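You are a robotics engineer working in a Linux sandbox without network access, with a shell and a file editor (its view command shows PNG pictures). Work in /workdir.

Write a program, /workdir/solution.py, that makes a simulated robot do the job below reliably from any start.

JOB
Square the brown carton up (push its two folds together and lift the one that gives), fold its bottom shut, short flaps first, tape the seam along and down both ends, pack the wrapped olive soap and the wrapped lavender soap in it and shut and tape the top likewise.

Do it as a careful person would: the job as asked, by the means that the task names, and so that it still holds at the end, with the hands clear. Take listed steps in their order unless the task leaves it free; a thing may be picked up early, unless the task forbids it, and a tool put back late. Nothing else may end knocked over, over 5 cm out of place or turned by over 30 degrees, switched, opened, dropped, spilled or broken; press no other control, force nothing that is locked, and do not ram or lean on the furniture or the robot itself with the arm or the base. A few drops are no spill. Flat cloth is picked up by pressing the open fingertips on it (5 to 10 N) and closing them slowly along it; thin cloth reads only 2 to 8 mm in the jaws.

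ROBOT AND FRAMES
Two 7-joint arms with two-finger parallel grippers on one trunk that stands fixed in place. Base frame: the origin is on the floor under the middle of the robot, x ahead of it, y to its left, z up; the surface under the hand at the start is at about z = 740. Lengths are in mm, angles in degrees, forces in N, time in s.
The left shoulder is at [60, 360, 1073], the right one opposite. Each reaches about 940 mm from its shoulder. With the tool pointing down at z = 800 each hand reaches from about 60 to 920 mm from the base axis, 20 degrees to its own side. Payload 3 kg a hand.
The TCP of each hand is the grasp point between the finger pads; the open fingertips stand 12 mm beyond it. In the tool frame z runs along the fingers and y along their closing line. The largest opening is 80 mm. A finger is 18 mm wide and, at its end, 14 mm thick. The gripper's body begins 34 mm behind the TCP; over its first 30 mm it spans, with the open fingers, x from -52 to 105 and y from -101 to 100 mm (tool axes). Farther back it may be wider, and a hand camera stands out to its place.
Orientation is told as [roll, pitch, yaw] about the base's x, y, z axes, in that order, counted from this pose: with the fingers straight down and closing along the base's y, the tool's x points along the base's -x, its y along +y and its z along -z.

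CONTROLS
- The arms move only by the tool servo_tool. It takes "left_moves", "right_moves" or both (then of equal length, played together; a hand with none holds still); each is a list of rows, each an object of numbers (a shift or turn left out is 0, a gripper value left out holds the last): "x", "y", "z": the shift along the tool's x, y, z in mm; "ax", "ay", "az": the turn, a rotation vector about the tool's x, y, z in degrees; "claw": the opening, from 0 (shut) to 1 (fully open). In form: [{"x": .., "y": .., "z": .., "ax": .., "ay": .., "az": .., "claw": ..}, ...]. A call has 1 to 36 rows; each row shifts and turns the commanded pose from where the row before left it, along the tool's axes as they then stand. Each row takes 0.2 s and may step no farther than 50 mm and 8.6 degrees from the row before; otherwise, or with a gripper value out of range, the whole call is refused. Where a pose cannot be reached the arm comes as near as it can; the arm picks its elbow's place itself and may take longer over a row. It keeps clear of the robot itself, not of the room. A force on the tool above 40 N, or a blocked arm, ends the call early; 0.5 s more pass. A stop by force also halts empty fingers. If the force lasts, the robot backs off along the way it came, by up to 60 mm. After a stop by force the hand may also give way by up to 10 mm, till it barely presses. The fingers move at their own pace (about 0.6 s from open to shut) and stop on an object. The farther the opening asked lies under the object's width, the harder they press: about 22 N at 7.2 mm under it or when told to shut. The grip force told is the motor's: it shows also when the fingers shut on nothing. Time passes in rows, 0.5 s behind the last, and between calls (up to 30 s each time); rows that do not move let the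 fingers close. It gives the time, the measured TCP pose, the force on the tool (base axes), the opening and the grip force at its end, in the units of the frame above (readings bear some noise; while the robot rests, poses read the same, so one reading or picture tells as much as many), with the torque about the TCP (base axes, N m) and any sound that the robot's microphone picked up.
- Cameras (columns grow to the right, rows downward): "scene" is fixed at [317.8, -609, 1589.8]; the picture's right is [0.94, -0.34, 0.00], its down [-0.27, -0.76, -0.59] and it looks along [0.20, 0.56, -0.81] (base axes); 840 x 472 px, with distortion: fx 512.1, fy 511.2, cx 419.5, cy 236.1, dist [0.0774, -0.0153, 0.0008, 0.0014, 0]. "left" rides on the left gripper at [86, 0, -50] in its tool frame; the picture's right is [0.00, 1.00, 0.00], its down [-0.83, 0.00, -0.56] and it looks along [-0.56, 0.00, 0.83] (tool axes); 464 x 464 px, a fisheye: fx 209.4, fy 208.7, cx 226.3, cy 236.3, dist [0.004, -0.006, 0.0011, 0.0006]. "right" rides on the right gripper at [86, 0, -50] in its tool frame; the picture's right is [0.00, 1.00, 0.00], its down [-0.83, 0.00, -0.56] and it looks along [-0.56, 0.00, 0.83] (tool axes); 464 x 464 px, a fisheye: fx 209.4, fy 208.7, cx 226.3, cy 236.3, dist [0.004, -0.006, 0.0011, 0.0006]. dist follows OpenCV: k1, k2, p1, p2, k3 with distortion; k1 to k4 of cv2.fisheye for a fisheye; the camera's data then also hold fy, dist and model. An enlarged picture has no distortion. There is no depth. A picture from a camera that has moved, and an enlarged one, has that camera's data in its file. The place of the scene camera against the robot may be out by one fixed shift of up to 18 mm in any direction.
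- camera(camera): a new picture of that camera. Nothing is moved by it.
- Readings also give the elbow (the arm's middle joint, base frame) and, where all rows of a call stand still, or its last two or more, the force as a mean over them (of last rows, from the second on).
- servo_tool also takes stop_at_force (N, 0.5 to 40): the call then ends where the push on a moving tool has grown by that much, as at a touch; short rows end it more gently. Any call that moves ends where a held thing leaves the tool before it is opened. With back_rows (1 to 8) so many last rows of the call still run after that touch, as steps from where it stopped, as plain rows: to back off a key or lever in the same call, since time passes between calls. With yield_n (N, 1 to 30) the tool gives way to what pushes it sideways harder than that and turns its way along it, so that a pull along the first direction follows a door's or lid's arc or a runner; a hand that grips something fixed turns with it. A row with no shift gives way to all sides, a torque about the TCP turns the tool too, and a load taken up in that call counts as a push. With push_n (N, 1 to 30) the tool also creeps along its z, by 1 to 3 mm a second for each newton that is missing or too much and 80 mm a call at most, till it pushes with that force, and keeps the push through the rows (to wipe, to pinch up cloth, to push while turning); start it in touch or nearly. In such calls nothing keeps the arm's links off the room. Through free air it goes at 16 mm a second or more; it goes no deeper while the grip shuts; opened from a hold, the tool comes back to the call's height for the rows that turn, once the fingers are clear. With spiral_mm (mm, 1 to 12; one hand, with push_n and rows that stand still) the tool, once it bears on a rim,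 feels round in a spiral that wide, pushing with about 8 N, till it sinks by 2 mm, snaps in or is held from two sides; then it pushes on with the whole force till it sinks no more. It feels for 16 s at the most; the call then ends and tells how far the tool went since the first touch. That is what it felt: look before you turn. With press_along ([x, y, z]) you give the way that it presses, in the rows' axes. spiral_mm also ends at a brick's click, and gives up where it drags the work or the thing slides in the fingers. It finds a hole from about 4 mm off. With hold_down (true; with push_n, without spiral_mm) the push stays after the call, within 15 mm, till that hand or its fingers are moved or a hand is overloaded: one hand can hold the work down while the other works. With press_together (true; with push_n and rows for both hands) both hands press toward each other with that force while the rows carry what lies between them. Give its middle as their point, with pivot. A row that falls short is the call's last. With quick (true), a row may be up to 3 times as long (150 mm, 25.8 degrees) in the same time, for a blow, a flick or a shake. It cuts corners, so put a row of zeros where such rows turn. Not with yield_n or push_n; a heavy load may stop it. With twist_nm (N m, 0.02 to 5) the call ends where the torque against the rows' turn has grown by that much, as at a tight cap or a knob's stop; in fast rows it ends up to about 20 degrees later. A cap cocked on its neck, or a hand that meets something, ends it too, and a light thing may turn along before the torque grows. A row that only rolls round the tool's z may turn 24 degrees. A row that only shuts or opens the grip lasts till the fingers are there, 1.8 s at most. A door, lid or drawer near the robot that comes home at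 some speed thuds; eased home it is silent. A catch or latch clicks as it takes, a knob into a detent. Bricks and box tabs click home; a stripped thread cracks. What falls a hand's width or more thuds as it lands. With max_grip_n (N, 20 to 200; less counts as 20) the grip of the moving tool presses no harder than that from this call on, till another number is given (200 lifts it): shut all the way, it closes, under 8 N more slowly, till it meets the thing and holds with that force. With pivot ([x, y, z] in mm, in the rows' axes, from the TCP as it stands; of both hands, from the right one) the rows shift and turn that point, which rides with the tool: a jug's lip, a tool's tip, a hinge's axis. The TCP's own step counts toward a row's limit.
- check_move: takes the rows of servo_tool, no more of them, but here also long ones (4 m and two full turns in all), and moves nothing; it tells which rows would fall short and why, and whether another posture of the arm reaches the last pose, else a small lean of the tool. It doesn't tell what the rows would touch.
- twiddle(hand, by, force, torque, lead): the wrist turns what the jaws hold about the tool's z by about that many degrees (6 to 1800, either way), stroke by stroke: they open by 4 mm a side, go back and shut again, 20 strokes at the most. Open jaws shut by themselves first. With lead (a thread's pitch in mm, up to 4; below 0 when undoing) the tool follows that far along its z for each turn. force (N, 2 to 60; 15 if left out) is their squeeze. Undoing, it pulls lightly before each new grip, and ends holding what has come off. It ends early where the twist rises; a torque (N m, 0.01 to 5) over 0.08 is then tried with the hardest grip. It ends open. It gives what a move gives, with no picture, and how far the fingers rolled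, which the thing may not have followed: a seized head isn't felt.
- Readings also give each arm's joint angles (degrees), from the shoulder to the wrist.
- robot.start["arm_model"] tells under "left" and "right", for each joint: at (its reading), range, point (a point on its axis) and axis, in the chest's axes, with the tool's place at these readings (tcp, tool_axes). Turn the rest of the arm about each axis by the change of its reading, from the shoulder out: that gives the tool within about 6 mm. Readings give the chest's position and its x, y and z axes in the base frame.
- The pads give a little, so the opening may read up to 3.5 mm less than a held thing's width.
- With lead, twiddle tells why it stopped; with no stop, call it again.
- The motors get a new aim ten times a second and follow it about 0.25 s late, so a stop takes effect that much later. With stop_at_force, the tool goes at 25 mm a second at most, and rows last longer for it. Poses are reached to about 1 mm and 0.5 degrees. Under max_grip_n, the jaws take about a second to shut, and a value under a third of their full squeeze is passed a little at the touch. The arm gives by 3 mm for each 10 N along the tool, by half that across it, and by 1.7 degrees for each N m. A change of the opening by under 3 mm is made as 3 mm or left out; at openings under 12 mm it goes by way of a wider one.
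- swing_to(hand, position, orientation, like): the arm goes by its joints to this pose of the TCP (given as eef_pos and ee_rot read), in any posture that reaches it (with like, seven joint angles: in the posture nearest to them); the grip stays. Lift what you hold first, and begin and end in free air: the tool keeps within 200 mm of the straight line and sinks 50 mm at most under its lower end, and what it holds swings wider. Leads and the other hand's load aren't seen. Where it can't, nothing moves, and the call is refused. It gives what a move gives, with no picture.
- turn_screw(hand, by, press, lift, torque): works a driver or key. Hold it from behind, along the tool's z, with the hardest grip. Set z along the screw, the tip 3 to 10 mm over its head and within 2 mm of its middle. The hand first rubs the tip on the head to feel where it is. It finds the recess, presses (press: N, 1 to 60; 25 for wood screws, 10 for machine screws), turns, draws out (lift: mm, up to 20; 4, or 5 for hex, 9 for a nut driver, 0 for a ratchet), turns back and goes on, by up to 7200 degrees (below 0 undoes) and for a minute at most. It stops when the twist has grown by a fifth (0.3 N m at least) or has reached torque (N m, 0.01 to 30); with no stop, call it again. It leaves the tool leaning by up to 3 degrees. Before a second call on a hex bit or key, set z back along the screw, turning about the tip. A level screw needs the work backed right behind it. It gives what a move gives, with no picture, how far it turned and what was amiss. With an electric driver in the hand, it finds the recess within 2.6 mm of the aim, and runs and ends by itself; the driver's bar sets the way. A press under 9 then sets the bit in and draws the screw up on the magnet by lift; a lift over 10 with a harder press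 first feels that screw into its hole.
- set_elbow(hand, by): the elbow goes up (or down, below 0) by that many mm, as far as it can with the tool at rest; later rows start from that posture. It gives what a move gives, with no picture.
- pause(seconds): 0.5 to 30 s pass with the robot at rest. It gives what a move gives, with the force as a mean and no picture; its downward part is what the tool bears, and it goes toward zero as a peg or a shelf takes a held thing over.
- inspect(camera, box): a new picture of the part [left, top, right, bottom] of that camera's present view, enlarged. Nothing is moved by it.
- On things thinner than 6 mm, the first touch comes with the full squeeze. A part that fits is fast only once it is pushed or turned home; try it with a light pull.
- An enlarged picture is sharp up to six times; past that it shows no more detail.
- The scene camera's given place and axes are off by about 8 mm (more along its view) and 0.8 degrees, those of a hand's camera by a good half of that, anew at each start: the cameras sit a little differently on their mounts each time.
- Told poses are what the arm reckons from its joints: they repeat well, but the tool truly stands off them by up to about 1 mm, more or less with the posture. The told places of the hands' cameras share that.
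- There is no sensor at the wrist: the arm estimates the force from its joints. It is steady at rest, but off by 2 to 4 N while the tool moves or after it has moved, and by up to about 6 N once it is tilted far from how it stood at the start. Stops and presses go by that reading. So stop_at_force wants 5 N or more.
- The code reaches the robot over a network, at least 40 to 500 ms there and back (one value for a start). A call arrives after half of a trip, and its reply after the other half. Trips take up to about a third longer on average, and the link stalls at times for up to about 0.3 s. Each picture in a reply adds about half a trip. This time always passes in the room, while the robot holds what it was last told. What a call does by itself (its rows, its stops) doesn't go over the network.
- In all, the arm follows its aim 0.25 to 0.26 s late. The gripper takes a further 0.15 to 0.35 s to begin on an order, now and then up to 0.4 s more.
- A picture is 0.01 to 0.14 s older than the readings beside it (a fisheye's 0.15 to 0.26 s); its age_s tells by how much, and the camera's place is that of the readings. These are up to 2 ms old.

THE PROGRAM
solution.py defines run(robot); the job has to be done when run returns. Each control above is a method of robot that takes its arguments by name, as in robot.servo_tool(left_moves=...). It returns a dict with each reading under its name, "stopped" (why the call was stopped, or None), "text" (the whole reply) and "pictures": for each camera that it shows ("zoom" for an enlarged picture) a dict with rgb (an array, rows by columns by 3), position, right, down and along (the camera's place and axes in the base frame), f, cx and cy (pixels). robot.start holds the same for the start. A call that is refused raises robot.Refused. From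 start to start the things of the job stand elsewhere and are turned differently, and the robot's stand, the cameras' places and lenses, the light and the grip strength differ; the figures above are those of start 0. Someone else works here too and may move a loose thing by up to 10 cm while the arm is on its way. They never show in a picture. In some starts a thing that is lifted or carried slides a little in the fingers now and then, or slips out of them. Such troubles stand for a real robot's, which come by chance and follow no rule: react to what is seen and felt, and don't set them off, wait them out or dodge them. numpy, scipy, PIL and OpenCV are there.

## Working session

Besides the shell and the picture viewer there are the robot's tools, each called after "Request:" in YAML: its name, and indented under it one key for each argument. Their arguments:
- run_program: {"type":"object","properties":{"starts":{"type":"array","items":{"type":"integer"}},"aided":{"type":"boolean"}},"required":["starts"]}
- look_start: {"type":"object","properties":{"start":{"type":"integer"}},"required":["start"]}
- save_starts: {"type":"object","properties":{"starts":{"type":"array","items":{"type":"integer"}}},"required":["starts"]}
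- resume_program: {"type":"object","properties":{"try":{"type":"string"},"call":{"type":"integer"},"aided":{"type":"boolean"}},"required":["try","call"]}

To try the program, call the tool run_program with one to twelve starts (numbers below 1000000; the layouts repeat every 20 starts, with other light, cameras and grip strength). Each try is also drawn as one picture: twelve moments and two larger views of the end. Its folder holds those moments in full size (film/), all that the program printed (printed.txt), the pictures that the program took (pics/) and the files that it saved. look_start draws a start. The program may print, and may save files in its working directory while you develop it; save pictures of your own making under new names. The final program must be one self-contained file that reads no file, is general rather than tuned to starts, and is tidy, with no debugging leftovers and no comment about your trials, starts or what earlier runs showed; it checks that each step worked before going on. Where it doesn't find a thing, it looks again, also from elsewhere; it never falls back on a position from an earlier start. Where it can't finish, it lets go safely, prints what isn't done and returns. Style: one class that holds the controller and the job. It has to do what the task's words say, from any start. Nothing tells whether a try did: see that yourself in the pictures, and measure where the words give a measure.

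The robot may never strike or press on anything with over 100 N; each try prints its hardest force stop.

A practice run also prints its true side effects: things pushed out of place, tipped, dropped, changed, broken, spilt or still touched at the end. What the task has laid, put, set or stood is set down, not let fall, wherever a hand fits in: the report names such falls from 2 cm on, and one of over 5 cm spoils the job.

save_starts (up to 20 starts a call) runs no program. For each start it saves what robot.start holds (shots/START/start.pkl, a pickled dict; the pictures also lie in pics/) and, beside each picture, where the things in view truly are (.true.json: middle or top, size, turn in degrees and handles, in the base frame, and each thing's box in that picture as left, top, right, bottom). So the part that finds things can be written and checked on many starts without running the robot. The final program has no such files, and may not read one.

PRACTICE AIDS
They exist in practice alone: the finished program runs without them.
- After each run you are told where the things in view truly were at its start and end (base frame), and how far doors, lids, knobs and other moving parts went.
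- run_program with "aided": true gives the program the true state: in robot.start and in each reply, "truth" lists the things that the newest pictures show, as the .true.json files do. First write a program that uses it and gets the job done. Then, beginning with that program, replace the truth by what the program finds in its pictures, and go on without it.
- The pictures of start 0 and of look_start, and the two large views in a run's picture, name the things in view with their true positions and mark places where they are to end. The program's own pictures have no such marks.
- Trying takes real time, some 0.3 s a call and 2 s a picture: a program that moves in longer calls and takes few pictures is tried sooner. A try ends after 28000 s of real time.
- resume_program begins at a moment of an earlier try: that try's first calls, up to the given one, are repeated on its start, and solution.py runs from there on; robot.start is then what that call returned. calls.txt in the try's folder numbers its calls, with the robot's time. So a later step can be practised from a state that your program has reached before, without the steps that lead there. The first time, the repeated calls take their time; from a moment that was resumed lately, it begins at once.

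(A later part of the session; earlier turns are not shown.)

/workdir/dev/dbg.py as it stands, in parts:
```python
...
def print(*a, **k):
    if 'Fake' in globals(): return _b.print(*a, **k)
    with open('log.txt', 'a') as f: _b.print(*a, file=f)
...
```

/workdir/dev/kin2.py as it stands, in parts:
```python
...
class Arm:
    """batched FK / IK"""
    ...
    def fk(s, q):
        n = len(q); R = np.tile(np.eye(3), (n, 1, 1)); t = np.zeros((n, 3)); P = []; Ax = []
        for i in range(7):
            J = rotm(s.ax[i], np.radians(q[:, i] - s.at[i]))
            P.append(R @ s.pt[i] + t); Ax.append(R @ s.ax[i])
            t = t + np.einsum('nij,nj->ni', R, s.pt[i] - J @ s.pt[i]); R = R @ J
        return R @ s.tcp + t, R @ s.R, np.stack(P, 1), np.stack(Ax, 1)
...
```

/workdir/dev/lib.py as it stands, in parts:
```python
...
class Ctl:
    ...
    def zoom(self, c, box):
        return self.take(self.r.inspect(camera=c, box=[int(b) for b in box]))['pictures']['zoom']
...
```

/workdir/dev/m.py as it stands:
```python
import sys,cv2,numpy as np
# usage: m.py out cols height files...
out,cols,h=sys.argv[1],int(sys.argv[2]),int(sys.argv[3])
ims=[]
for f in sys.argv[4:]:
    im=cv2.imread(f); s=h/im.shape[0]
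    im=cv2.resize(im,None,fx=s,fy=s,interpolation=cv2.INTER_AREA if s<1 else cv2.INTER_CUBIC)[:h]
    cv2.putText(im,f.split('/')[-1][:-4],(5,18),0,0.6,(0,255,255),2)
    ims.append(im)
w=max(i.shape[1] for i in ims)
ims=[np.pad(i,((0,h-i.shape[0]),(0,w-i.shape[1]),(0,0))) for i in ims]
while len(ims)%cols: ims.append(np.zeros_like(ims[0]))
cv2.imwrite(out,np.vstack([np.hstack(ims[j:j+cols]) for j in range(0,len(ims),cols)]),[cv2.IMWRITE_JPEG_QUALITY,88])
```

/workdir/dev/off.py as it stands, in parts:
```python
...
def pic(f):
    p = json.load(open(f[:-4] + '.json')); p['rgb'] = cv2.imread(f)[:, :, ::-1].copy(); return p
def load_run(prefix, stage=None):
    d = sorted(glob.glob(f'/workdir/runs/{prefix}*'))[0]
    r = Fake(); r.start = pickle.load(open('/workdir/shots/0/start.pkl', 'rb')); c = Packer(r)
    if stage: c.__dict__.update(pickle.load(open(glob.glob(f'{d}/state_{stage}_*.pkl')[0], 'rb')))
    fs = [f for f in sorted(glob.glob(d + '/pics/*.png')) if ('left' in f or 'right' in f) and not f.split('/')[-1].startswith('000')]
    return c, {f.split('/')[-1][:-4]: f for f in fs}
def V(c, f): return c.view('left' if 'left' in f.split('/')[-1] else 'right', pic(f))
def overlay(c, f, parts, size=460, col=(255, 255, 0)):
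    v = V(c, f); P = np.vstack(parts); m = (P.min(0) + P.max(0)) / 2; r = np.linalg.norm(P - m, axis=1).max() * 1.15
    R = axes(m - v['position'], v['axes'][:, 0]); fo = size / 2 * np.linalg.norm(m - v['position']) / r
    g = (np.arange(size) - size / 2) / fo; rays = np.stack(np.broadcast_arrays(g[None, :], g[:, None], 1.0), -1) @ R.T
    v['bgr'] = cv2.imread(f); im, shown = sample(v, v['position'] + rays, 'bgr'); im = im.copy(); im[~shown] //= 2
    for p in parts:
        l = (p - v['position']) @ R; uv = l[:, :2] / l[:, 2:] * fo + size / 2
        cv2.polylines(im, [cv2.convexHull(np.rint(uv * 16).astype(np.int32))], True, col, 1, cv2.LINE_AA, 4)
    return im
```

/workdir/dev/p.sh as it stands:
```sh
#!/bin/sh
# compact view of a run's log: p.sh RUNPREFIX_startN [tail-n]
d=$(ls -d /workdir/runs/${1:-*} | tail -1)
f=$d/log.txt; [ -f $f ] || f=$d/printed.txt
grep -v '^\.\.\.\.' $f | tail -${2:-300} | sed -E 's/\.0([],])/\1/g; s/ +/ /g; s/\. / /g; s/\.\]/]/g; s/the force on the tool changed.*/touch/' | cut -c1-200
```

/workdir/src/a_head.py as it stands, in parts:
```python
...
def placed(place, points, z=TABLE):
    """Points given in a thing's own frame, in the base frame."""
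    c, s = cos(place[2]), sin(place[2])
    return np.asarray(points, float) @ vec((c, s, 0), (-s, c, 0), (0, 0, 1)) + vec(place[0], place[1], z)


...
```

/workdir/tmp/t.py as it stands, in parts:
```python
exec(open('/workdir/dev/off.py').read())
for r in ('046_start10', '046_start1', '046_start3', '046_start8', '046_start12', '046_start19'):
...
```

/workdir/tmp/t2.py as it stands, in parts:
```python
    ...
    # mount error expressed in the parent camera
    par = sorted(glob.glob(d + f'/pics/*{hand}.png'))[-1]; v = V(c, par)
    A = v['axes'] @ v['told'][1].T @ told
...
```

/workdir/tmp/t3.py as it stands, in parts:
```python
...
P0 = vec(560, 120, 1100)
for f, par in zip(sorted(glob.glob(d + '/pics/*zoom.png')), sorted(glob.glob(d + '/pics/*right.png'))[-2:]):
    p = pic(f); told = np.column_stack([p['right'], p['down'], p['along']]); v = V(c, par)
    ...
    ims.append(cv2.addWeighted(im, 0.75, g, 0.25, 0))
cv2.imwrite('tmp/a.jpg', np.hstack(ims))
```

```bash
cd /workdir; cat > dev/z.py <<'E'
"""z.py RUN... : rectified tape zooms (far, near) for each taping of these runs -> tmp/a.jpg"""
exec(open('/workdir/dev/off.py').read())
rows = []
for name in sys.argv[1:]:
    d = f'/workdir/runs/{name}'
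    zs = sorted(glob.glob(d + '/pics/*zoom.png'))
    for k in range(0, len(zs), 2):
        st = [s for s in (10, 15) if glob.glob(f'{d}/state_{s}_*.pkl')][min(k // 2, 1):][:1] or [14]
        c, fs = load_run(name, st[0]); ims = []
        for f, e in zip(zs[k:k + 2], (1, -1)):
            p = pic(f); hand = 'left' if e > 0 else 'right'
            told = np.column_stack([p['right'], p['down'], p['along']])
            par = [g for g in sorted(glob.glob(d + f'/pics/*{hand}.png')) if g < f][-1]; v = V(c, par)
            A = v['axes'] @ v['told'][1].T @ told
            S = 1.6
            ys = np.arange(-60, 60, 1 / S); ss = np.arange(-100, 70, 1 / S)[::-1]
            Yg, Sg = np.meshgrid(ys, ss)
            P = np.stack([e * (113 - np.maximum(Sg, 0)), Yg, np.minimum(Sg, 0) + 1.5], -1)
            l = (placed(c.carton, P, c.rim) - v['position']) @ A
            uv = (l[..., :2] / l[..., 2:] * p['f'] + (p['cx'], p['cy'])).astype(np.float32)
            im = cv2.remap(cv2.imread(f), uv[..., 0], uv[..., 1], cv2.INTER_LINEAR)
            im = np.clip(im * (130 / max(np.median(im[..., 2]), 20)), 0, 255).astype(np.uint8)
            for s in range(-80, 70, 20):
                r = int((70 - s) * S); cv2.line(im, (0, r), (12, r), (255, 255, 0)); cv2.putText(im, str(s), (14, r + 4), 0, 0.35, (255, 255, 0))
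            cv2.putText(im, f"{name[4:]} {'BT'[k // 2 > 0]} {'far' if e > 0 else 'near'}", (50, 12), 0, 0.4, (0, 255, 255))
            ims.append(im)
        rows.append(np.hstack(ims))
while len(rows) % 4: rows.append(np.zeros_like(rows[0]))
cv2.imwrite('tmp/a.jpg', np.vstack([np.hstack(rows[j:j + 4]) for j in range(0, len(rows), 4)]))
E
python3 dev/z.py 047_start0 047_start2 047_start5 047_start10 047_start13
```

```text
(no output)
```

View /workdir/tmp/a.jpg

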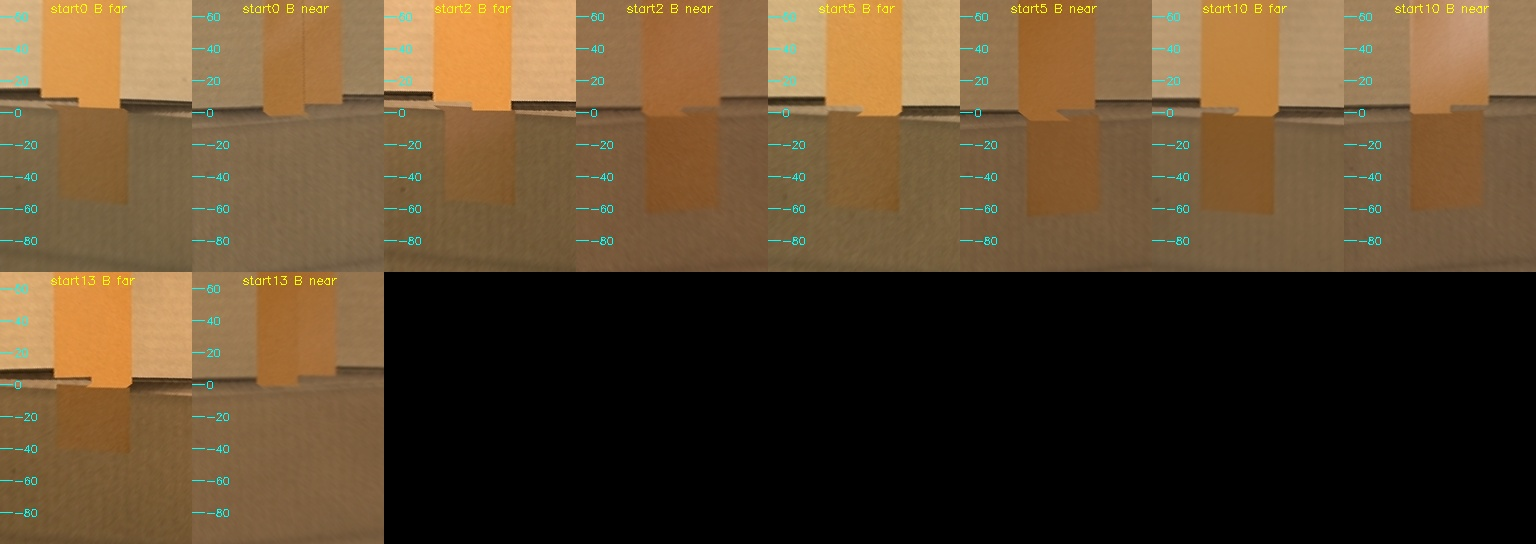

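```bash
cd /workdir; for s in 0 13 5; do echo "--- $s"; sh dev/p.sh 047_start$s | sed -n '/== 9 /,/== 10/p' | cut -c1-170; done; sh dev/p.sh 047_start5 | sed -n '/== 11/,$p' | cut -c1-170
```

```text
--- 0
== 9 fold_long_flaps call 135
[138|285s] held C [549, 12, 866] y2.0 t90 Wnan b:91,92,89,89 t:0,0,1,1 FL [-1 0 12] FR [-2 -0 -2]
gun [ 541.3 -585.4 10.3] [ 539 -586 10]
grip 22.1
 STOP 147 stopped in row 7 (right hand): the held thing left the tool; the commanded FL [-1 0 7] FR [ 0 1 -2]
gun [ 537.3 -597.3 7.5] [ 535 -597 7]
grip 21.9
q l [464 84 934] q[-16 2 51 141 -7 34 42] r [ 742 93 1170] q[14 41 12 70 91 68 67]
[159] start true [162.1 1.4 77 ] in-hand [1.3 0.3 1.1] turn 0.4 pitch 0.5 FR [-1 -1 -8] FL [-0 -1 8] w 21.8
[162] far wall true [126.2 -0.5 -68.8] in-hand [-0.6 9.8 0.7] turn 3.3 pitch 0.4 FR [ 4 -0 -6] FL [-0 0 8] w 22.8
 >> 163 heard: rip, rip
 STOP 164 stopped in row 7 (right hand): touch
[165] touch 1.5 true [102.9 -0.9 16 ] in-hand [ 0.8 0 -0.2] turn -0.0 pitch -0.2 FR [-1 1 -4] FL [ 1 -0 1] w 22.1 rip
 >> 166 heard: rip, rip
[167] mid true [24 1.1 14.9] in-hand [-0.1 2.8 0.6] turn 0.8 pitch 0.7 FR [1 1 4] FL [ 1 -0 0] w 22.1 rip
 >> 170 heard: rip, rip, rip
[171] end true [-95.4 0.6 15.7] in-hand [0.5 1.3 0.4] turn 0.5 pitch 0.2 FR [ 2 -1 6] FL [-1 1 1] w 22.1 rip
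[175] leant true [-97.1 -0.6 15.3] in-hand [-0.1 0.9 -0.1] turn 0.3 pitch 0.1 FR [-1 -2 -3] FL [-1 2 7] w 22.1 rip
q l [618 92 933] q[ -5 23 33 114 -22 43 43] r [ 312 75 1046] q[ 17 -10 29 155 129 71 -33]
[177] near wall true [-123.6 0.3 -61.2] in-hand [ 0.7 -4 -0.5] turn -1.5 pitch 0.0 FR [-4 1 -8] FL [2 1 6] w 22.6 rip
 >> 178 heard: snap
[179] cut true [-125.8 0.3 -59.6] in-hand [ 1.5 -5.8 0.3] turn -2.0 pitch 0.0 FR [-6 2 -7] FL [2 1 6] w 22.6 rip snap
[191] standing [551 87.6 3.5 85.4 2.5] 0.95 err [ 1.5 -0.4 0.5] W88 b:91,92,89,89 t:0,0,1,0
tapelook l [ 734 230 1027] q[ -12 31 26 85 -3 70 -102] r [ 369 -55 1027] q[ 21 -22 23 150 18 43 -35]
== 10 tape call 202
--- 13
== 9 fold_long_flaps call 135
[138|243s] held C [539, 15, 866] y1.0 t90 W88 b:90,90,89,89 t:0,-0,0,1 FL [-2 -1 13] FR [ 1 -1 -1]
gun [ 639.6 -484.3 10.5] [ 639 -486 10]
grip 21.9
 STOP 147 stopped in row 6 (right hand): the held thing left the tool; the commanded FL [-2 -1 9] FR [ 0 0 -1]
gun [ 623.2 -504.4 8.2] [ 623 -506 8]
grip 22.0
q l [453 90 935] q[-54 -56 88 138 65 62 -7] r [ 731 92 1166] q[ 29 38 -10 76 104 74 66]
[162] start true [160.9 -0.1 71 ] in-hand [-0.1 1.1 -1 ] turn 0.4 pitch 0.7 FR [ 2 -2 -5] FL [-0 -0 10] w 22.0
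[165] far wall true [128.9 -3.6 -70.3] in-hand [-3 12.6 -1.7] turn 4.0 pitch -0.1 FR [ 5 0 -5] FL [-1 -0 10] w 22.9
 STOP 167 stopped in row 7 (right hand): touch
[168] touch 3.6 true [102.7 -1.4 15.1] in-hand [-2.2 -0.2 -0.3] turn -0.2 pitch 0.6 FR [ 0 1 -4] FL [ 1 -1 4] w 22.0 rip
 >> 169 heard: rip, rip
[170] mid true [21.5 0.7 15.5] in-hand [-1.8 0.9 -0.3] turn 0.3 pitch 1.0 FR [1 0 2] FL [0 0 3] w 22.0 rip
 >> 173 heard: rip, rip, rip
[174] end true [-96.8 -0.4 14.8] in-hand [-2.5 1.4 -0.8] turn 0.4 pitch 0.8 FR [3 0 6] FL [ 1 -0 2] w 22.0 rip
[178] leant true [-96.8 -0.9 16.3] in-hand [-1.1 1.3 -0.7] turn 0.5 pitch 0.7 FR [2 3 1] FL [-2 0 12] w 22.0 rip
q l [608 93 933] q[-88 -52 104 113 58 60 -7] r [ 301 84 1047] q[ 40 -9 8 155 132 66 -36]
[180] near wall true [-122.8 -1.9 -60.9] in-hand [-1.4 -1.6 -1.4] turn -0.4 pitch 0.7 FR [-3 2 -5] FL [ 0 -0 11] w 22.2 rip
 >> 181 heard: snap
[182] cut true [-124.6 -2.1 -58.9] in-hand [-0.9 -3.5 -1 ] turn -1.1 pitch 0.5 FR [-2 3 -6] FL [ 0 -1 11] w 22.4 rip snap
 >> 184 right hand out of reach, approached as far as the arm can: row 3 (row 3: the arm would meet the other arm; short by 10.0 mm and 0.0 degrees)
[194] standing [539.6 92.1 1.6 85.5 1.3] 0.94 err [-0.4 0.6 -0.4] W88 b:90,90,89,89 t:0,-0,0,1
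tapelook l [ 725 228 1027] q[-32 38 54 87 -22 72 -92] r [ 354 -44 1026] q[ 34 -22 12 151 12 41 -28]
== 10 tape call 205
--- 5
== 9 fold_long_flaps call 155
[158|268s] held C [541, 15, 866] y1.0 t90 Wnan b:90,90,87,87 t:0,nan,1,1 FL [ 0 -0 12] FR [ 1 0 -1]
gun [ 589.9 -485.9 9.8] [ 589 -486 10]
grip 27.7
q l [456 91 933] q[-55 -51 89 138 62 58 -6] r [ 736 92 1170] q[12 39 15 74 91 66 65]
[169] start true [163 1.1 76 ] in-hand [0.7 0.1 1.1] turn 0.2 pitch 0.4 FR [ 3 1 -4] FL [-0 0 8] w 21.9
[172] far wall true [124.6 -3.3 -68.4] in-hand [-0.7 7.7 -0.1] turn 2.5 pitch -0.4 FR [ 7 2 -4] FL [-3 0 8] w 22.6
 >> 173 heard: rip, rip
 STOP 174 stopped in row 9 (right hand): touch
[175] touch 0.7 true [104.2 -1.2 13.5] in-hand [-0.9 1.8 0.8] turn 0.6 pitch 0.3 FR [ 3 2 -2] FL [-1 0 0] w 21.9 rip
 >> 176 heard: rip, rip
[177] mid true [20.2 1.6 13.6] in-hand [-0.7 0.5 0.2] turn 0.1 pitch 0.0 FR [4 1 4] FL [-1 1 -1] w 21.9 rip
 >> 180 heard: rip, rip, rip
[181] end true [-98.2 2 14 ] in-hand [-0 -0.6 0.6] turn -0.1 pitch 0.5 FR [4 1 7] FL [-1 0 -0] w 21.9 rip
[185] leant true [-96.8 0.7 14.3] in-hand [-0.5 1.1 0.8] turn 0.5 pitch 0.2 FR [2 0 0] FL [-2 1 8] w 21.9 rip
q l [610 95 931] q[-90 -48 108 113 54 57 -6] r [ 305 86 1046] q[ 17 -10 32 155 134 69 -34]
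 >> 186 heard: rip, rip
[187] near wall true [-121.7 1.8 -60.9] in-hand [-0.9 -0.6 0.2] turn -0.1 pitch -0.2 FR [-1 0 -4] FL [2 0 7] w 22.1 rip
 >> 188 heard: snap
[189] cut true [-121.5 1.6 -59.5] in-hand [-0.9 -0.1 0.5] turn -0.2 pitch 0.2 FR [-2 1 -5] FL [2 0 7] w 22.1 snap rip
 >> 191 right hand out of reach, approached as far as the arm can: row 4 (row 4: the arm would meet the other arm; short by 27.0 mm and 0.0 degrees)
[201] standing [544.9 91.2 3.4 86.2 2.3] 0.95 err [0.4 0.7 0.4] W88 b:90,90,90,90 t:0,-0,1,1
tapelook l [ 727 232 1026] q[-30 37 51 86 -19 71 -94] r [ 363 -50 1027] q[ 11 -25 34 150 24 44 -38]
== 10 tape call 212
== 11 turn_over call 225
[228|401s] spread FL [-3 -1 8] FR [0 2 7]
[233] standing [543.8 90.8 1.5 -40.8 -1.8] 0.96 err [0.3 0.3 0.5] W88 b:90,90,90,90 t:0,-0,-39,-40
olive [426.5 322.1 0.4 40 ] [ 427 320 -180]
park olive [426.5 322.1 0.4 40 ] [426.5 322.1 0.4]
 >> 245 the left forearm leant on something, up to 49 N
 STOP 245 stopped in row 26 (left hand): the arm was blocked (forearm on something ou FL [-2 -1 -1] FR [ 0 1 -1]
[245|435s] set 752.0 52.0 C [549, 14, 792] y-178.0 t90 W88 b:90,90,90,90 t:-0,2,-39,-40 FL [-2 -1 -1] FR [ 0 1 -1]
 >> 247 the left forearm leant on something, up to 21 N
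inside [548.1 88.1 -88.9 40 ] {'name': 'wrapped olive soap', 'centre': [548, 86, 764], 'size': [120, 52, 40], 'yaw': 91, 'tilt': 0, 'foot_top_z': [744, 784]}
[255] standing [544.3 91.2 1.6 -40.6 -1.8] 0.91 err [ 0.8 0.2 -0.4] W88 b:90,90,90,90 t:-0,1,-39,-40
lavender [ 723.1 323.5 -180.9 40 ] [723 321 0]
park lavender [ 723.1 323.5 -180.9 40 ] [ 723.1 323.5 -180.9]
 >> 261 left hand out of reach, approached as far as the arm can: row 3 (row 3: joint 3, 7 at its end (1 is at the shoulder); short by 31.0 mm and 1.0 degrees)
FAILED the left hand does not get through ['pack', 'pack_soap', 'pick_soap', 'go', 'need']
q l [748 322 865] q[-156 -36 163 112 42 5 -208] r [ 544 -269 1063] q[ -2 -10 8 131 19 58 -95]
```

```bash
cd /workdir; grep -l 'left the tool' runs/*/log.txt runs/*/printed.txt 2>/dev/null; grep -H '^grip' runs/04*/log.txt runs/0[34]*/printed.txt | cut -c1-80; grep -E '^ *14[0-9] ' runs/047_start0/calls.txt; ls runs/047_start0/film runs/047_start0/pics | grep -E '^(1[5-8]|0[0-9]_|[0-9]+s)' | grep -v json | tr '\n' ' '
```

```text
runs/046_start12/log.txt
runs/047_start0/log.txt
runs/047_start13/log.txt
runs/030_start14/printed.txt
runs/046_start1/log.txt:grip 41.7
runs/046_start10/log.txt:grip 41.2
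runs/046_start12/log.txt:grip 27.9
runs/046_start19/log.txt:grip 37.7
runs/046_start3/log.txt:grip 28.1
runs/046_start8/log.txt:grip 30.8
runs/047_start0/log.txt:grip 22.1
runs/047_start0/log.txt:grip 21.9
runs/047_start10/log.txt:grip 41.0
runs/047_start10/log.txt:grip 40.9
runs/047_start13/log.txt:grip 21.9
runs/047_start13/log.txt:grip 22.0
runs/047_start2/log.txt:grip 38.8
runs/047_start5/log.txt:grip 27.7
140 289.4 s servo_tool
141 290.7 s pause
142 291.0 s camera
143 293.2 s servo_tool
144 296.9 s servo_tool
145 298.9 s servo_tool
146 299.3 s camera
147 302.3 s servo_tool
148 304.6 s servo_tool
149 307.1 s servo_tool
00_0s.png 01_28s.png 02_58s.png 03_79s.png 04_106s.png 05_132s.png 06_181s.png 07_226s.png 08_268s.png 09_340s.png 151_left.png 153_left.png 158_left.png 159_right.png 163_scene.png 167_left.png 168_right.png 173_right.png 176_right.png 180_right.png 187_right.png 
```

```bash
cd /workdir; ls runs/047_start0/pics/1[6-8]*png runs/047_start13/pics/1[6-8]*png; grep -B3 -A3 'left the tool' runs/030_start14/printed.txt | cut -c1-250; grep -n 'grip\|u=' runs/04[0-3]*/printed.txt | head; for r in 038 039 040 041 042 043; do grep -H 'GUN_GRIP, GUN' runs/$r*/solution.py; done
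```

```text
runs/047_start0/pics/163_scene.png
runs/047_start0/pics/167_left.png
runs/047_start0/pics/168_right.png
runs/047_start0/pics/173_right.png
runs/047_start0/pics/176_right.png
runs/047_start0/pics/180_right.png
runs/047_start0/pics/187_right.png
runs/047_start13/pics/160_left.png
runs/047_start13/pics/161_right.png
runs/047_start13/pics/166_right.png
runs/047_start13/pics/169_right.png
runs/047_start13/pics/173_right.png
runs/047_start13/pics/180_right.png
runs/047_start13/pics/183_right.png
runs/047_start13/pics/188_right.png
== 8 spread_long_flaps call 112
[116|203s] short 50 C [469.0, 101.0, 866.0] y0.0 t90 W90 b:70,67,-39,-39 t:0,0,1,0 FL [ 2. -0. -1.] FR [ 0. -2.  3.]
[118|205s] short 90 C [472.0, 97.0, 866.0] y2.0 t90 W88 b:70,89,-39,-39 t:0,0,1,0 FL [ 1. -1.  3.] FR [ 1. -1.  3.]
   STOP 122 stopped in row 3 (left hand): the held thing left the tool; the commanded pose is now the measured o
   STOP 123 stopped in row 3 (left hand): the held thing left the tool; the commanded pose is now the measured o
   STOP 124 stopped in row 3 (left hand): the held thing left the tool; the commanded pose is now the measured o
[124|211s] pinched 18.2 4.3 C [470.0, 93.0, 866.0] y4.0 t90 W86 b:70,155,-38,-39 t:0,0,1,0 FL [0. 0. 0.] FR [ 1. -1.  3.]
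[133] standing [476.2 167.9   4.8 -38.4   2.8] 0.85 err [ 1.7  0.4 -0.2] W87 b:69,85,-38,-39 t:0,0,1,0
[137|230s] short 50 C [477.0, 91.0, 866.0] y5.0 t90 W87 b:69,85,-38,-39 t:0,0,1,0 FL [ 1. -2. -0.] FR [-1. -0. -1.]
[139|233s] short 90 C [475.0, 91.0, 866.0] y5.0 t90 W87 b:90,84,-38,-39 t:0,0,1,0 FL [ 1. -2.  1.] FR [-0.  1.  1.]
   STOP 144 stopped in row 3 (right hand): the held thing left the tool; the commanded pose is now the measured 
   STOP 145 stopped in row 3 (right hand): the held thing left the tool; the commanded pose is now the measured 
[145|239s] pinched 18.6 4.0 C [483.0, 96.0, 867.0] y8.0 t90 W86 b:155,84,-38,-39 t:0,0,1,0 FL [ 0. -2.  1.] FR [-1.  1. -0.]
[154] standing [471.7 174.2   9.1 -38.5   3.1] 0.86 err [2.2 1.2 1.1] W87 b:84,84,-38,-39 t:0,0,1,0
== 9 fold_short_flaps call 154
runs/038_start0/solution.py:GUN_GRIP, GUN_ROLLER = (-50.0, -17.0, 31.0), (141.3, -50.3, 26.0)
runs/039_start0/solution.py:GUN_GRIP, GUN_ROLLER = (-50.0, -17.0, 31.0), (141.3, -50.3, 26.0)
runs/040_start0/solution.py:GUN_GRIP, GUN_ROLLER = (-50.0, -17.0, 31.0), (141.3, -50.3, 26.0)
runs/041_start0/solution.py:GUN_GRIP, GUN_ROLLER = (-36.0, -17.0, 29.0), (141.3, -50.3, 26.0)
runs/042_start0/solution.py:GUN_GRIP, GUN_ROLLER = (-36.0, -17.0, 29.0), (141.3, -50.3, 26.0)
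runs/043_start0/solution.py:GUN_GRIP, GUN_ROLLER = (-36.0, -17.0, 29.0), (141.3, -50.3, 26.0)
```

```bash
cd /workdir; python3 dev/m.py tmp/a.jpg 3 464 runs/047_start0/pics/{168,173,176}_right.png runs/047_start13/pics/{166,169,173}_right.png; grep -E 'grip|gun' runs/041_start0/printed.txt | head -5; sh dev/p.sh 046_start12 | grep -B4 -A4 'left the tool'
```

```text
gun [ 540.8 -585.2   10. ] [ 539. -586.   10.]
olive [424.5 319.4 -0.2 40 ] [425 320 -1]
park olive [424.5 319.4 -0.2 40 ] [424.5 319.4 -0.2]
lavender [633.8 19.8 -43 40 ] [634 20 136]
park lavender [633.8 19.8 -43 40 ] [ 695 320 -180]
 STOP 38 stopped in row 20 (left hand): the held thing left the tool; the commanded FL [-0 1 -1] FR [-2 1 -3]
 lavender grades [79 71]
lavender [691.1 311.9 5.9 40 ] [692 312 5]
park lavender [691.1 311.9 5.9 40 ] [ 695 320 -180]
lavender [ 692.9 321.3 -180.6 40 ] [694 320 178]
```

View /workdir/tmp/a.jpg

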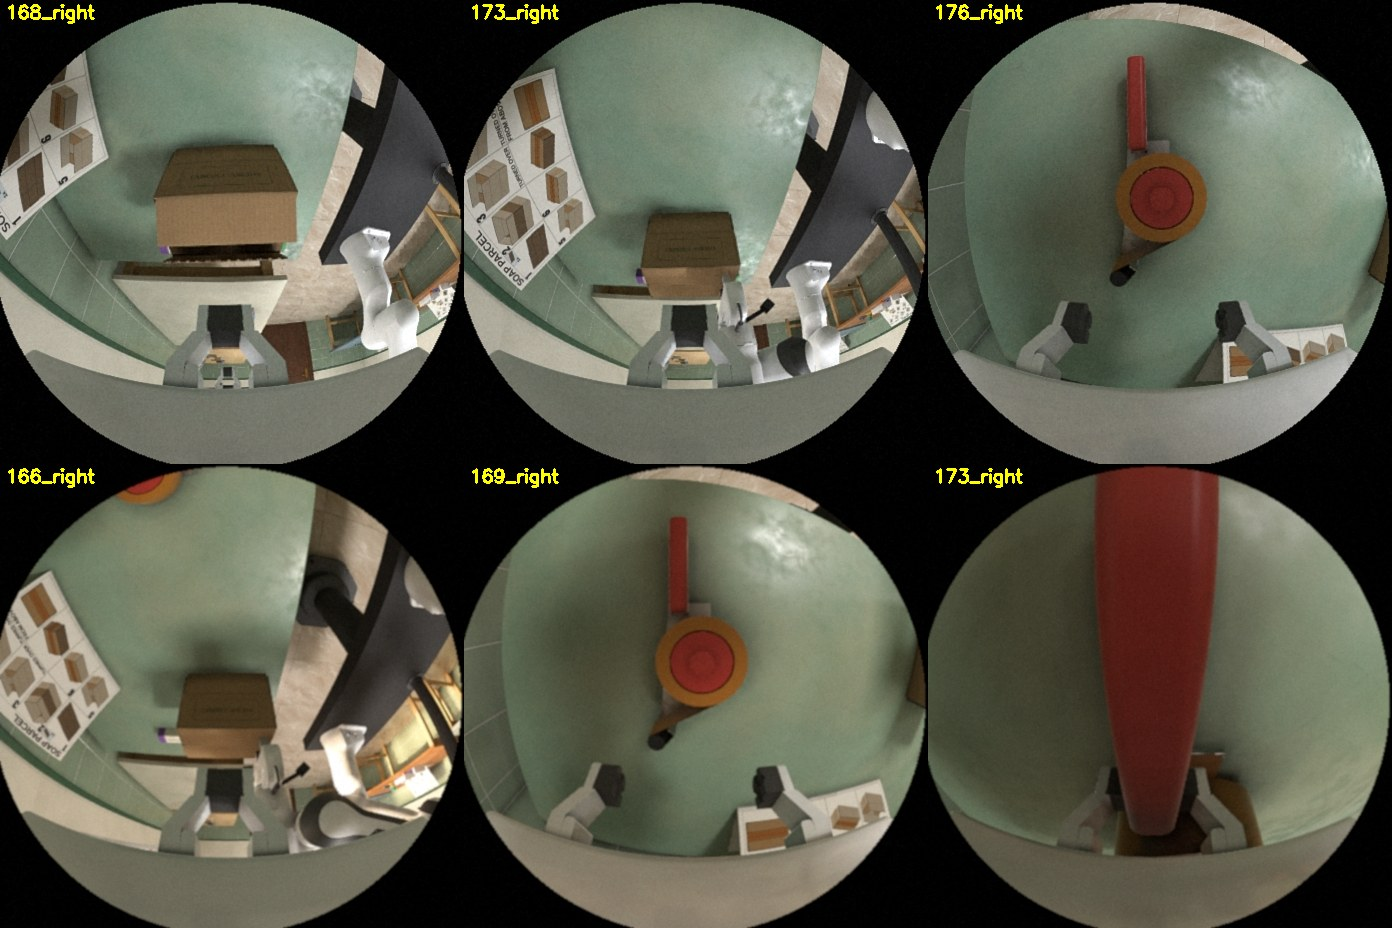

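```bash
cd /workdir; python3 dev/m.py tmp/a.jpg 4 380 runs/047_start0/pics/{180,187}_right.png $(ls runs/047_start0/pics/19*_right.png | head -2) runs/047_start13/pics/{173,180,183,188}_right.png; grep -E '^ *14[3-9] ' runs/047_start13/calls.txt; grep -n -A12 'def pick_gun' runs/041_start0/solution.py
```

```text
143 249.2 s servo_tool
144 252.8 s servo_tool
145 254.5 s servo_tool
146 254.6 s camera
147 256.6 s servo_tool
148 258.4 s servo_tool
149 260.6 s servo_tool
860:    def pick_gun(self):
861-        for _ in range(4):
862-            self.gun = self.search('right', self.find_gun, self.gun, ahead=70)
863-            print('gun', self.gun, dbg_true('red tape gun'))  #D
864-            self.go('right', self.gun_grip(self.gun, 70), opening=60)
865-            if not self.feel('right', self.gun_grip(self.gun), force=12, step=5):
866-                self.jaws(0, 'right')
867-                if 17 < self.width('right') < 27 and self.move(right=[self.gun_grip(self.gun, 250)], step=20):
868-                    self.gun_slip = 0.0
869-                    return
870-            self.let_go('right', 60, 150)
871-        raise RuntimeError('the tape gun cannot be picked up')
872-
```

View /workdir/tmp/a.jpg

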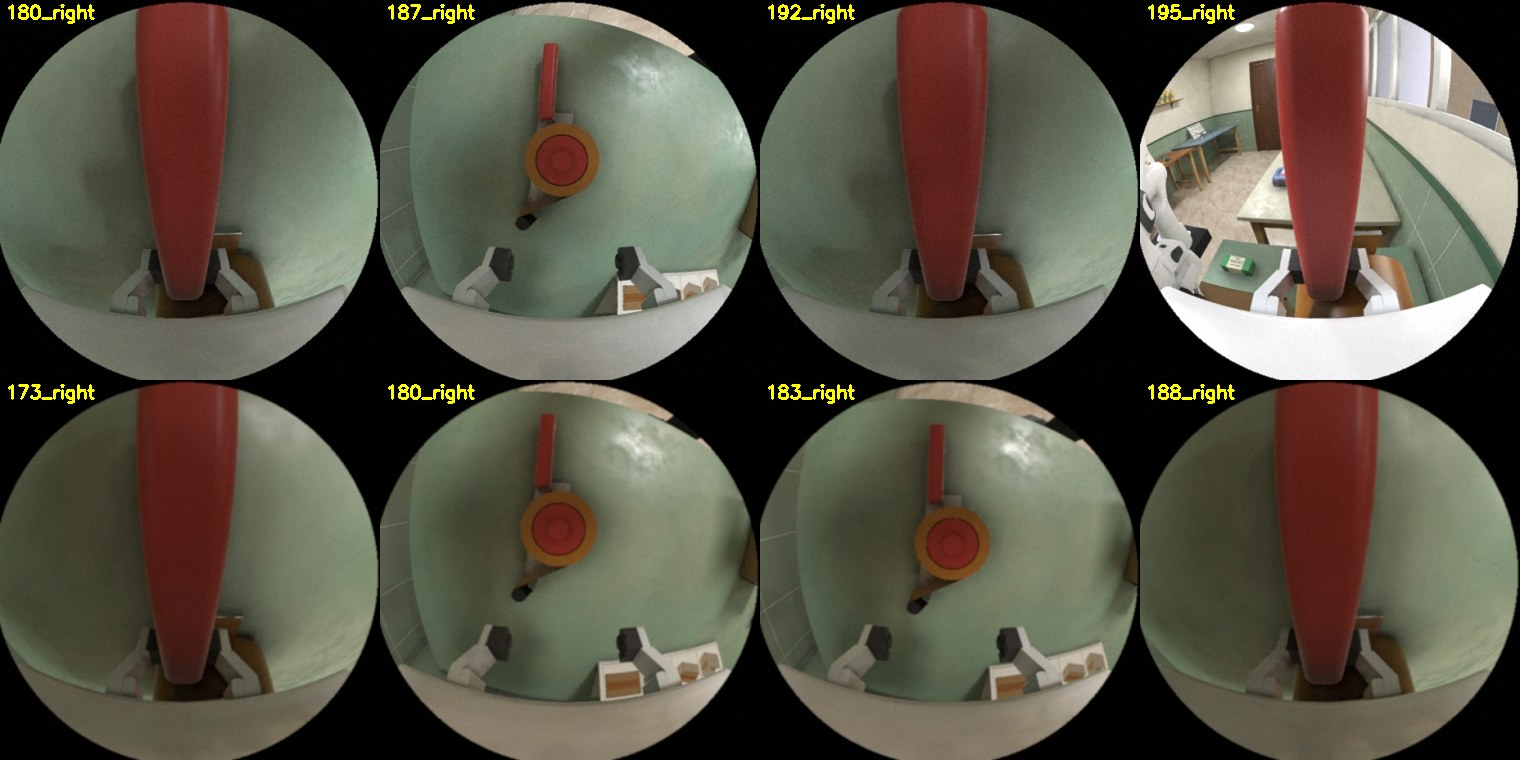

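```bash
cd /workdir; for s in 5 2 10; do echo "--- $s"; sh dev/p.sh 047_start$s | grep -E '^(==|elbow|q |tapelook)' | cut -c1-120; done; cat dev/kin2.py
```

```text
--- 5
== 1 survey call 13
== 2 park_soaps call 66
q l [484 133 760] q[ -4 31 26 136 -40 21 -40] r [461 -77 764] q[ 32 27 2 137 -4 16 -45]
q l [545 175 760] q[ -7 34 23 129 -36 23 -38] r [565 -34 764] q[ 27 38 6 114 -8 28 -58]
== 3 slide_flat call 79
== 4 square_up call 107
== 5 stand_on_top call 118
== 6 steer call 129
== 7 spread_long_flaps call 137
q l [726 96 979] q[ -6 50 43 67 -27 83 -55] r [356 88 978] q[ 28 3 30 131 -15 42 -22]
== 8 fold_short_flaps call 147
== 9 fold_long_flaps call 155
q l [456 91 933] q[-55 -51 89 138 62 58 -6] r [ 736 92 1170] q[12 39 15 74 91 66 65]
q l [610 95 931] q[-90 -48 108 113 54 57 -6] r [ 305 86 1046] q[ 17 -10 32 155 134 69 -34]
tapelook l [ 727 232 1026] q[-30 37 51 86 -19 71 -94] r [ 363 -50 1027] q[ 11 -25 34 150 24 44 -38]
== 10 tape call 212
== 11 turn_over call 225
q l [748 322 865] q[-156 -36 163 112 42 5 -208] r [ 544 -269 1063] q[ -2 -10 8 131 19 58 -95]
--- 2
== 1 survey call 13
== 2 park_soaps call 45
q l [429 -35 761] q[ 31 33 14 126 -19 22 -24] r [ 449 -244 765] q[ 15 20 1 152 -4 7 -77]
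q l [575 174 760] q[ 2 34 15 125 -22 23 -61] r [556 -34 765] q[ 32 37 1 116 -1 27 -50]
== 3 slide_flat call 58
== 4 square_up call 86
elbow l [ 549 227 1137] q[ -65 -29 64 120 42 79 -104] r [ 549 -94 1137] q[ 21 -4 3 116 16 63 -72]
elbow l [ 549 227 1137] q[-42 -17 48 121 29 72 -95] r [ 549 -94 1137] q[ 21 -4 3 116 16 63 -72]
== 5 stand_on_top call 98
== 6 steer call 109
== 7 spread_long_flaps call 117
q l [731 98 978] q[ 4 47 27 65 -15 82 -60] r [361 86 979] q[ 34 3 24 131 -14 41 -23]
== 8 fold_short_flaps call 127
== 9 fold_long_flaps call 135
q l [459 86 932] q[-56 -15 92 142 22 36 23] r [ 735 100 1166] q[19 40 6 71 94 70 67]
q l [613 95 932] q[-21 29 50 114 -34 47 51] r [ 311 78 1044] q[ 24 -9 22 155 129 70 -33]
tapelook l [ 726 237 1026] q[-26 34 44 87 -14 70 -97] r [ 372 -60 1027] q[ 24 -22 20 150 17 42 -34]
== 10 tape call 192
== 11 turn_over call 205
elbow l [ 550 250 1063] q[-97 26 110 130 -12 56 -69] r [ 550 -70 1063] q[ 22 1 6 121 17 53 -72]
elbow l [ 550 249 1063] q[-131 11 141 131 9 55 -85] r [ 550 -71 1063] q[ 22 1 6 121 17 52 -72]
q l [718 321 875] q[-154 -31 163 119 43 2 -209] r [ 550 -271 1063] q[ 12 -9 -6 130 17 58 -93]
--- 10
== 1 survey call 13
== 2 park_soaps call 45
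q l [596 -79 760] q[ 32 51 9 90 -11 40 -11] r [ 710 -254 765] q[ 15 45 -6 100 7 35 -118]
q l [677 165 760] q[ -3 47 22 102 -27 36 -89] r [562 -11 765] q[ 50 40 -14 111 18 31 -34]
== 3 slide_flat call 59
== 4 square_up call 87
elbow l [ 560 212 1138] q[ -71 -33 69 117 46 82 -106] r [ 560 -108 1138] q[ 42 -4 -19 115 14 63 -73]
elbow l [ 560 212 1137] q[-48 -16 54 119 30 71 -94] r [ 560 -108 1137] q[ 42 -4 -19 115 14 64 -73]
== 5 stand_on_top call 99
== 6 steer call 110
== 7 spread_long_flaps call 118
q l [738 97 980] q[ 3 49 29 62 -17 83 -59] r [367 77 979] q[ 52 2 4 132 -13 41 -27]
== 8 fold_short_flaps call 128
== 9 fold_long_flaps call 136
q l [464 82 933] q[-57 -47 91 137 58 55 0] r [ 739 98 1171] q[ 9 43 21 69 84 66 68]
q l [618 92 932] q[-93 -45 112 112 49 55 0] r [ 314 68 1046] q[ 8 -11 35 155 127 74 -31]
tapelook l [ 728 231 1026] q[-29 38 50 86 -19 72 -94] r [ 372 -61 1027] q[ 3 -27 39 149 29 46 -44]
== 10 tape call 193
== 11 turn_over call 206
== 12 pack call 271
q l [726 94 905] q[ 8 48 19 72 -10 71 -59] r [358 62 906] q[ 15 10 40 137 -28 31 -18]
== 13 fold_short_flaps call 281
== 14 fold_long_flaps call 289
q l [457 68 858] q[-10 17 43 140 -33 27 67] r [ 734 94 1093] q[ 6 48 24 72 82 67 62]
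q l [610 84 858] q[ -5 32 32 115 -33 37 55] r [308 52 972] q[ 1 4 39 155 121 76 -44]
q l [610 85 955] q[ -9 21 38 114 -22 46 47] r [ 660 -662 998] q[-31 25 5 94 -2 61 -34]
import pickle, numpy as np
_s = pickle.load(open('/workdir/shots/0/start.pkl', 'rb'))
def rotm(ax, ang):
    K = np.array([[0, -ax[2], ax[1]], [ax[2], 0, -ax[0]], [-ax[1], ax[0], 0]])
    return np.eye(3) + np.sin(ang)[:, None, None] * K + (1 - np.cos(ang))[:, None, None] * (K @ K)
class Arm:
    """batched FK / IK"""
    def __init__(s, hand, start=_s):
        m = start['arm_model'][hand]; s.at = np.array(m['at']); s.rng = np.array(m['range'])
        c = np.array(start['chest position'])
        s.pt = np.array(m['point']) + c; s.ax = np.array(m['axis']); s.tcp = np.array(m['tcp']) + c; s.R = np.array(m['tool_axes']).T
        s.ax /= np.linalg.norm(s.ax, axis=1, keepdims=True)
    def fk(s, q):
        n = len(q); R = np.tile(np.eye(3), (n, 1, 1)); t = np.zeros((n, 3)); P = []; Ax = []
        for i in range(7):
            J = rotm(s.ax[i], np.radians(q[:, i] - s.at[i]))
            P.append(R @ s.pt[i] + t); Ax.append(R @ s.ax[i])
            t = t + np.einsum('nij,nj->ni', R, s.pt[i] - J @ s.pt[i]); R = R @ J
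        return R @ s.tcp + t, R @ s.R, np.stack(P, 1), np.stack(Ax, 1)
    def err(s, q, p, R):
        x, Q, P, Ax = s.fk(q); D = R @ Q.transpose(0, 2, 1)
        v = np.stack([D[:, 2, 1] - D[:, 1, 2], D[:, 0, 2] - D[:, 2, 0], D[:, 1, 0] - D[:, 0, 1]], 1) / 2
        sn = np.linalg.norm(v, axis=1, keepdims=True) + 1e-12; an = np.arctan2(sn, (np.trace(D, axis1=1, axis2=2)[:, None] - 1) / 2)
        return np.concatenate([(p - x) / 300, v / sn * an], 1), np.concatenate([np.cross(Ax, x[:, None] - P) / 300, Ax], 2).transpose(0, 2, 1), P
    def ik(s, p, R, q0, it=30, pull=0.15):
        q = np.array(q0, float)
        for k in range(it):
            e, J, P = s.err(q, p, R)
            Ji = J.transpose(0, 2, 1) @ np.linalg.inv(J @ J.transpose(0, 2, 1) + 1e-4 * np.eye(6))
            g = (np.exp(-(q - s.rng[:, 0]) / 12) - np.exp(-(s.rng[:, 1] - q) / 12)) * pull * (k < it - 4)
            dq = np.einsum('nij,nj->ni', Ji, e - np.einsum('nij,nj->ni', J, g)) + g
            dq *= np.minimum(1, 0.25 / (np.abs(dq).max(1, keepdims=True) + 1e-9))
            q = np.clip(q + np.degrees(dq), s.rng[:, 0], s.rng[:, 1])
        e, J, P = s.err(q, p, R)
        return q, np.linalg.norm(e, axis=1) * 300, P
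    def margin(s, q): return np.minimum(q - s.rng[:, 0], s.rng[:, 1] - q)
```

```bash
cd /workdir; cat > tmp/t.py <<'E'
exec(open('/workdir/dev/kin2.py').read())
np.set_printoptions(precision=0, suppress=True, linewidth=200)
A = Arm('left')
print(A.pt, A.ax.round(2).tolist(), A.at, A.rng)
for q in ([10.5, 11.7, 4.9, 114.1, -1.2, 54.2, 16.1], [-55,-51,89,138,62,58,-6], [-90,-48,108,113,54,57,-6], [-154,-31,163,119,43,2,-209], [-97,26,110,130,-12,56,-69], [-65,-29,64,120,42,79,-104], [-30,37,51,86,-19,71,-94], [-10,17,43,140,-33,27,67]):
    x, R, P, ax = A.fk(np.array([q], float)); print(q, 'tcp', x[0], 'elbow', P[0, 3], 'wrist', P[0, 5])
E
python3 tmp/t.py; ls runs/047_start5/film
```

```text
[[  60.  360. 1073.]
 [  60.  360. 1073.]
 [ 123.  348. 1382.]
 [ 201.  327. 1366.]
 [ 547.  229. 1208.]
 [ 547.  229. 1208.]
 [ 632.  205. 1101.]] [[0.0, 0.0, -1.0], [0.18, 0.98, 0.0], [-0.2, 0.04, -0.98], [0.26, 0.96, -0.02], [-0.78, 0.22, 0.59], [0.28, 0.96, -0.0], [0.0, 0.0, 1.0]] [ 11.  12.   5. 114.  -1.  54.  16.] [[-164.  164.]
 [ -99.   99.]
 [-164.  164.]
 [   6.  174.]
 [-164.  164.]
 [ -33.  179.]
 [-209.  119.]]
[10.5, 11.7, 4.9, 114.1, -1.2, 54.2, 16.1] tcp [ 632.  205. 1001.] elbow [ 201.  327. 1366.] wrist [ 547.  229. 1208.]
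[-55, -51, 89, 138, 62, 58, -6] tcp [457.  88. 933.] elbow [ -13.  112. 1273.] wrist [ 352.   79. 1132.]
[-90, -48, 108, 113, 54, 57, -6] tcp [610.  94. 928.] elbow [ 138.  108. 1265.] wrist [ 505.   84. 1127.]
[-154, -31, 163, 119, 43, 2, -209] tcp [721. 314. 881.] elbow [ 278.  281. 1303.] wrist [ 550.  270. 1020.]
[-97, 26, 110, 130, -12, 56, -69] tcp [ 553.  253. 1064.] elbow [ 123.  482. 1369.] wrist [ 470.  336. 1256.]
[-65, -29, 64, 120, 42, 79, -104] tcp [ 550.  227. 1135.] elbow [  76.  219. 1367.] wrist [ 466.  260. 1341.]
[-30, 37, 51, 86, -19, 71, -94] tcp [ 729.  228. 1034.] elbow [ 293.  420. 1294.] wrist [ 660.  294. 1238.]
[-10, 17, 43, 140, -33, 27, 67] tcp [459.  72. 858.] elbow [ 218.  331. 1357.] wrist [ 398.  148. 1061.]
00_0s.png
01_25s.png
02_52s.png
03_70s.png
04_96s.png
05_123s.png
06_159s.png
07_205s.png
08_253s.png
09_301s.png
10_375s.png
11_459s.png
```

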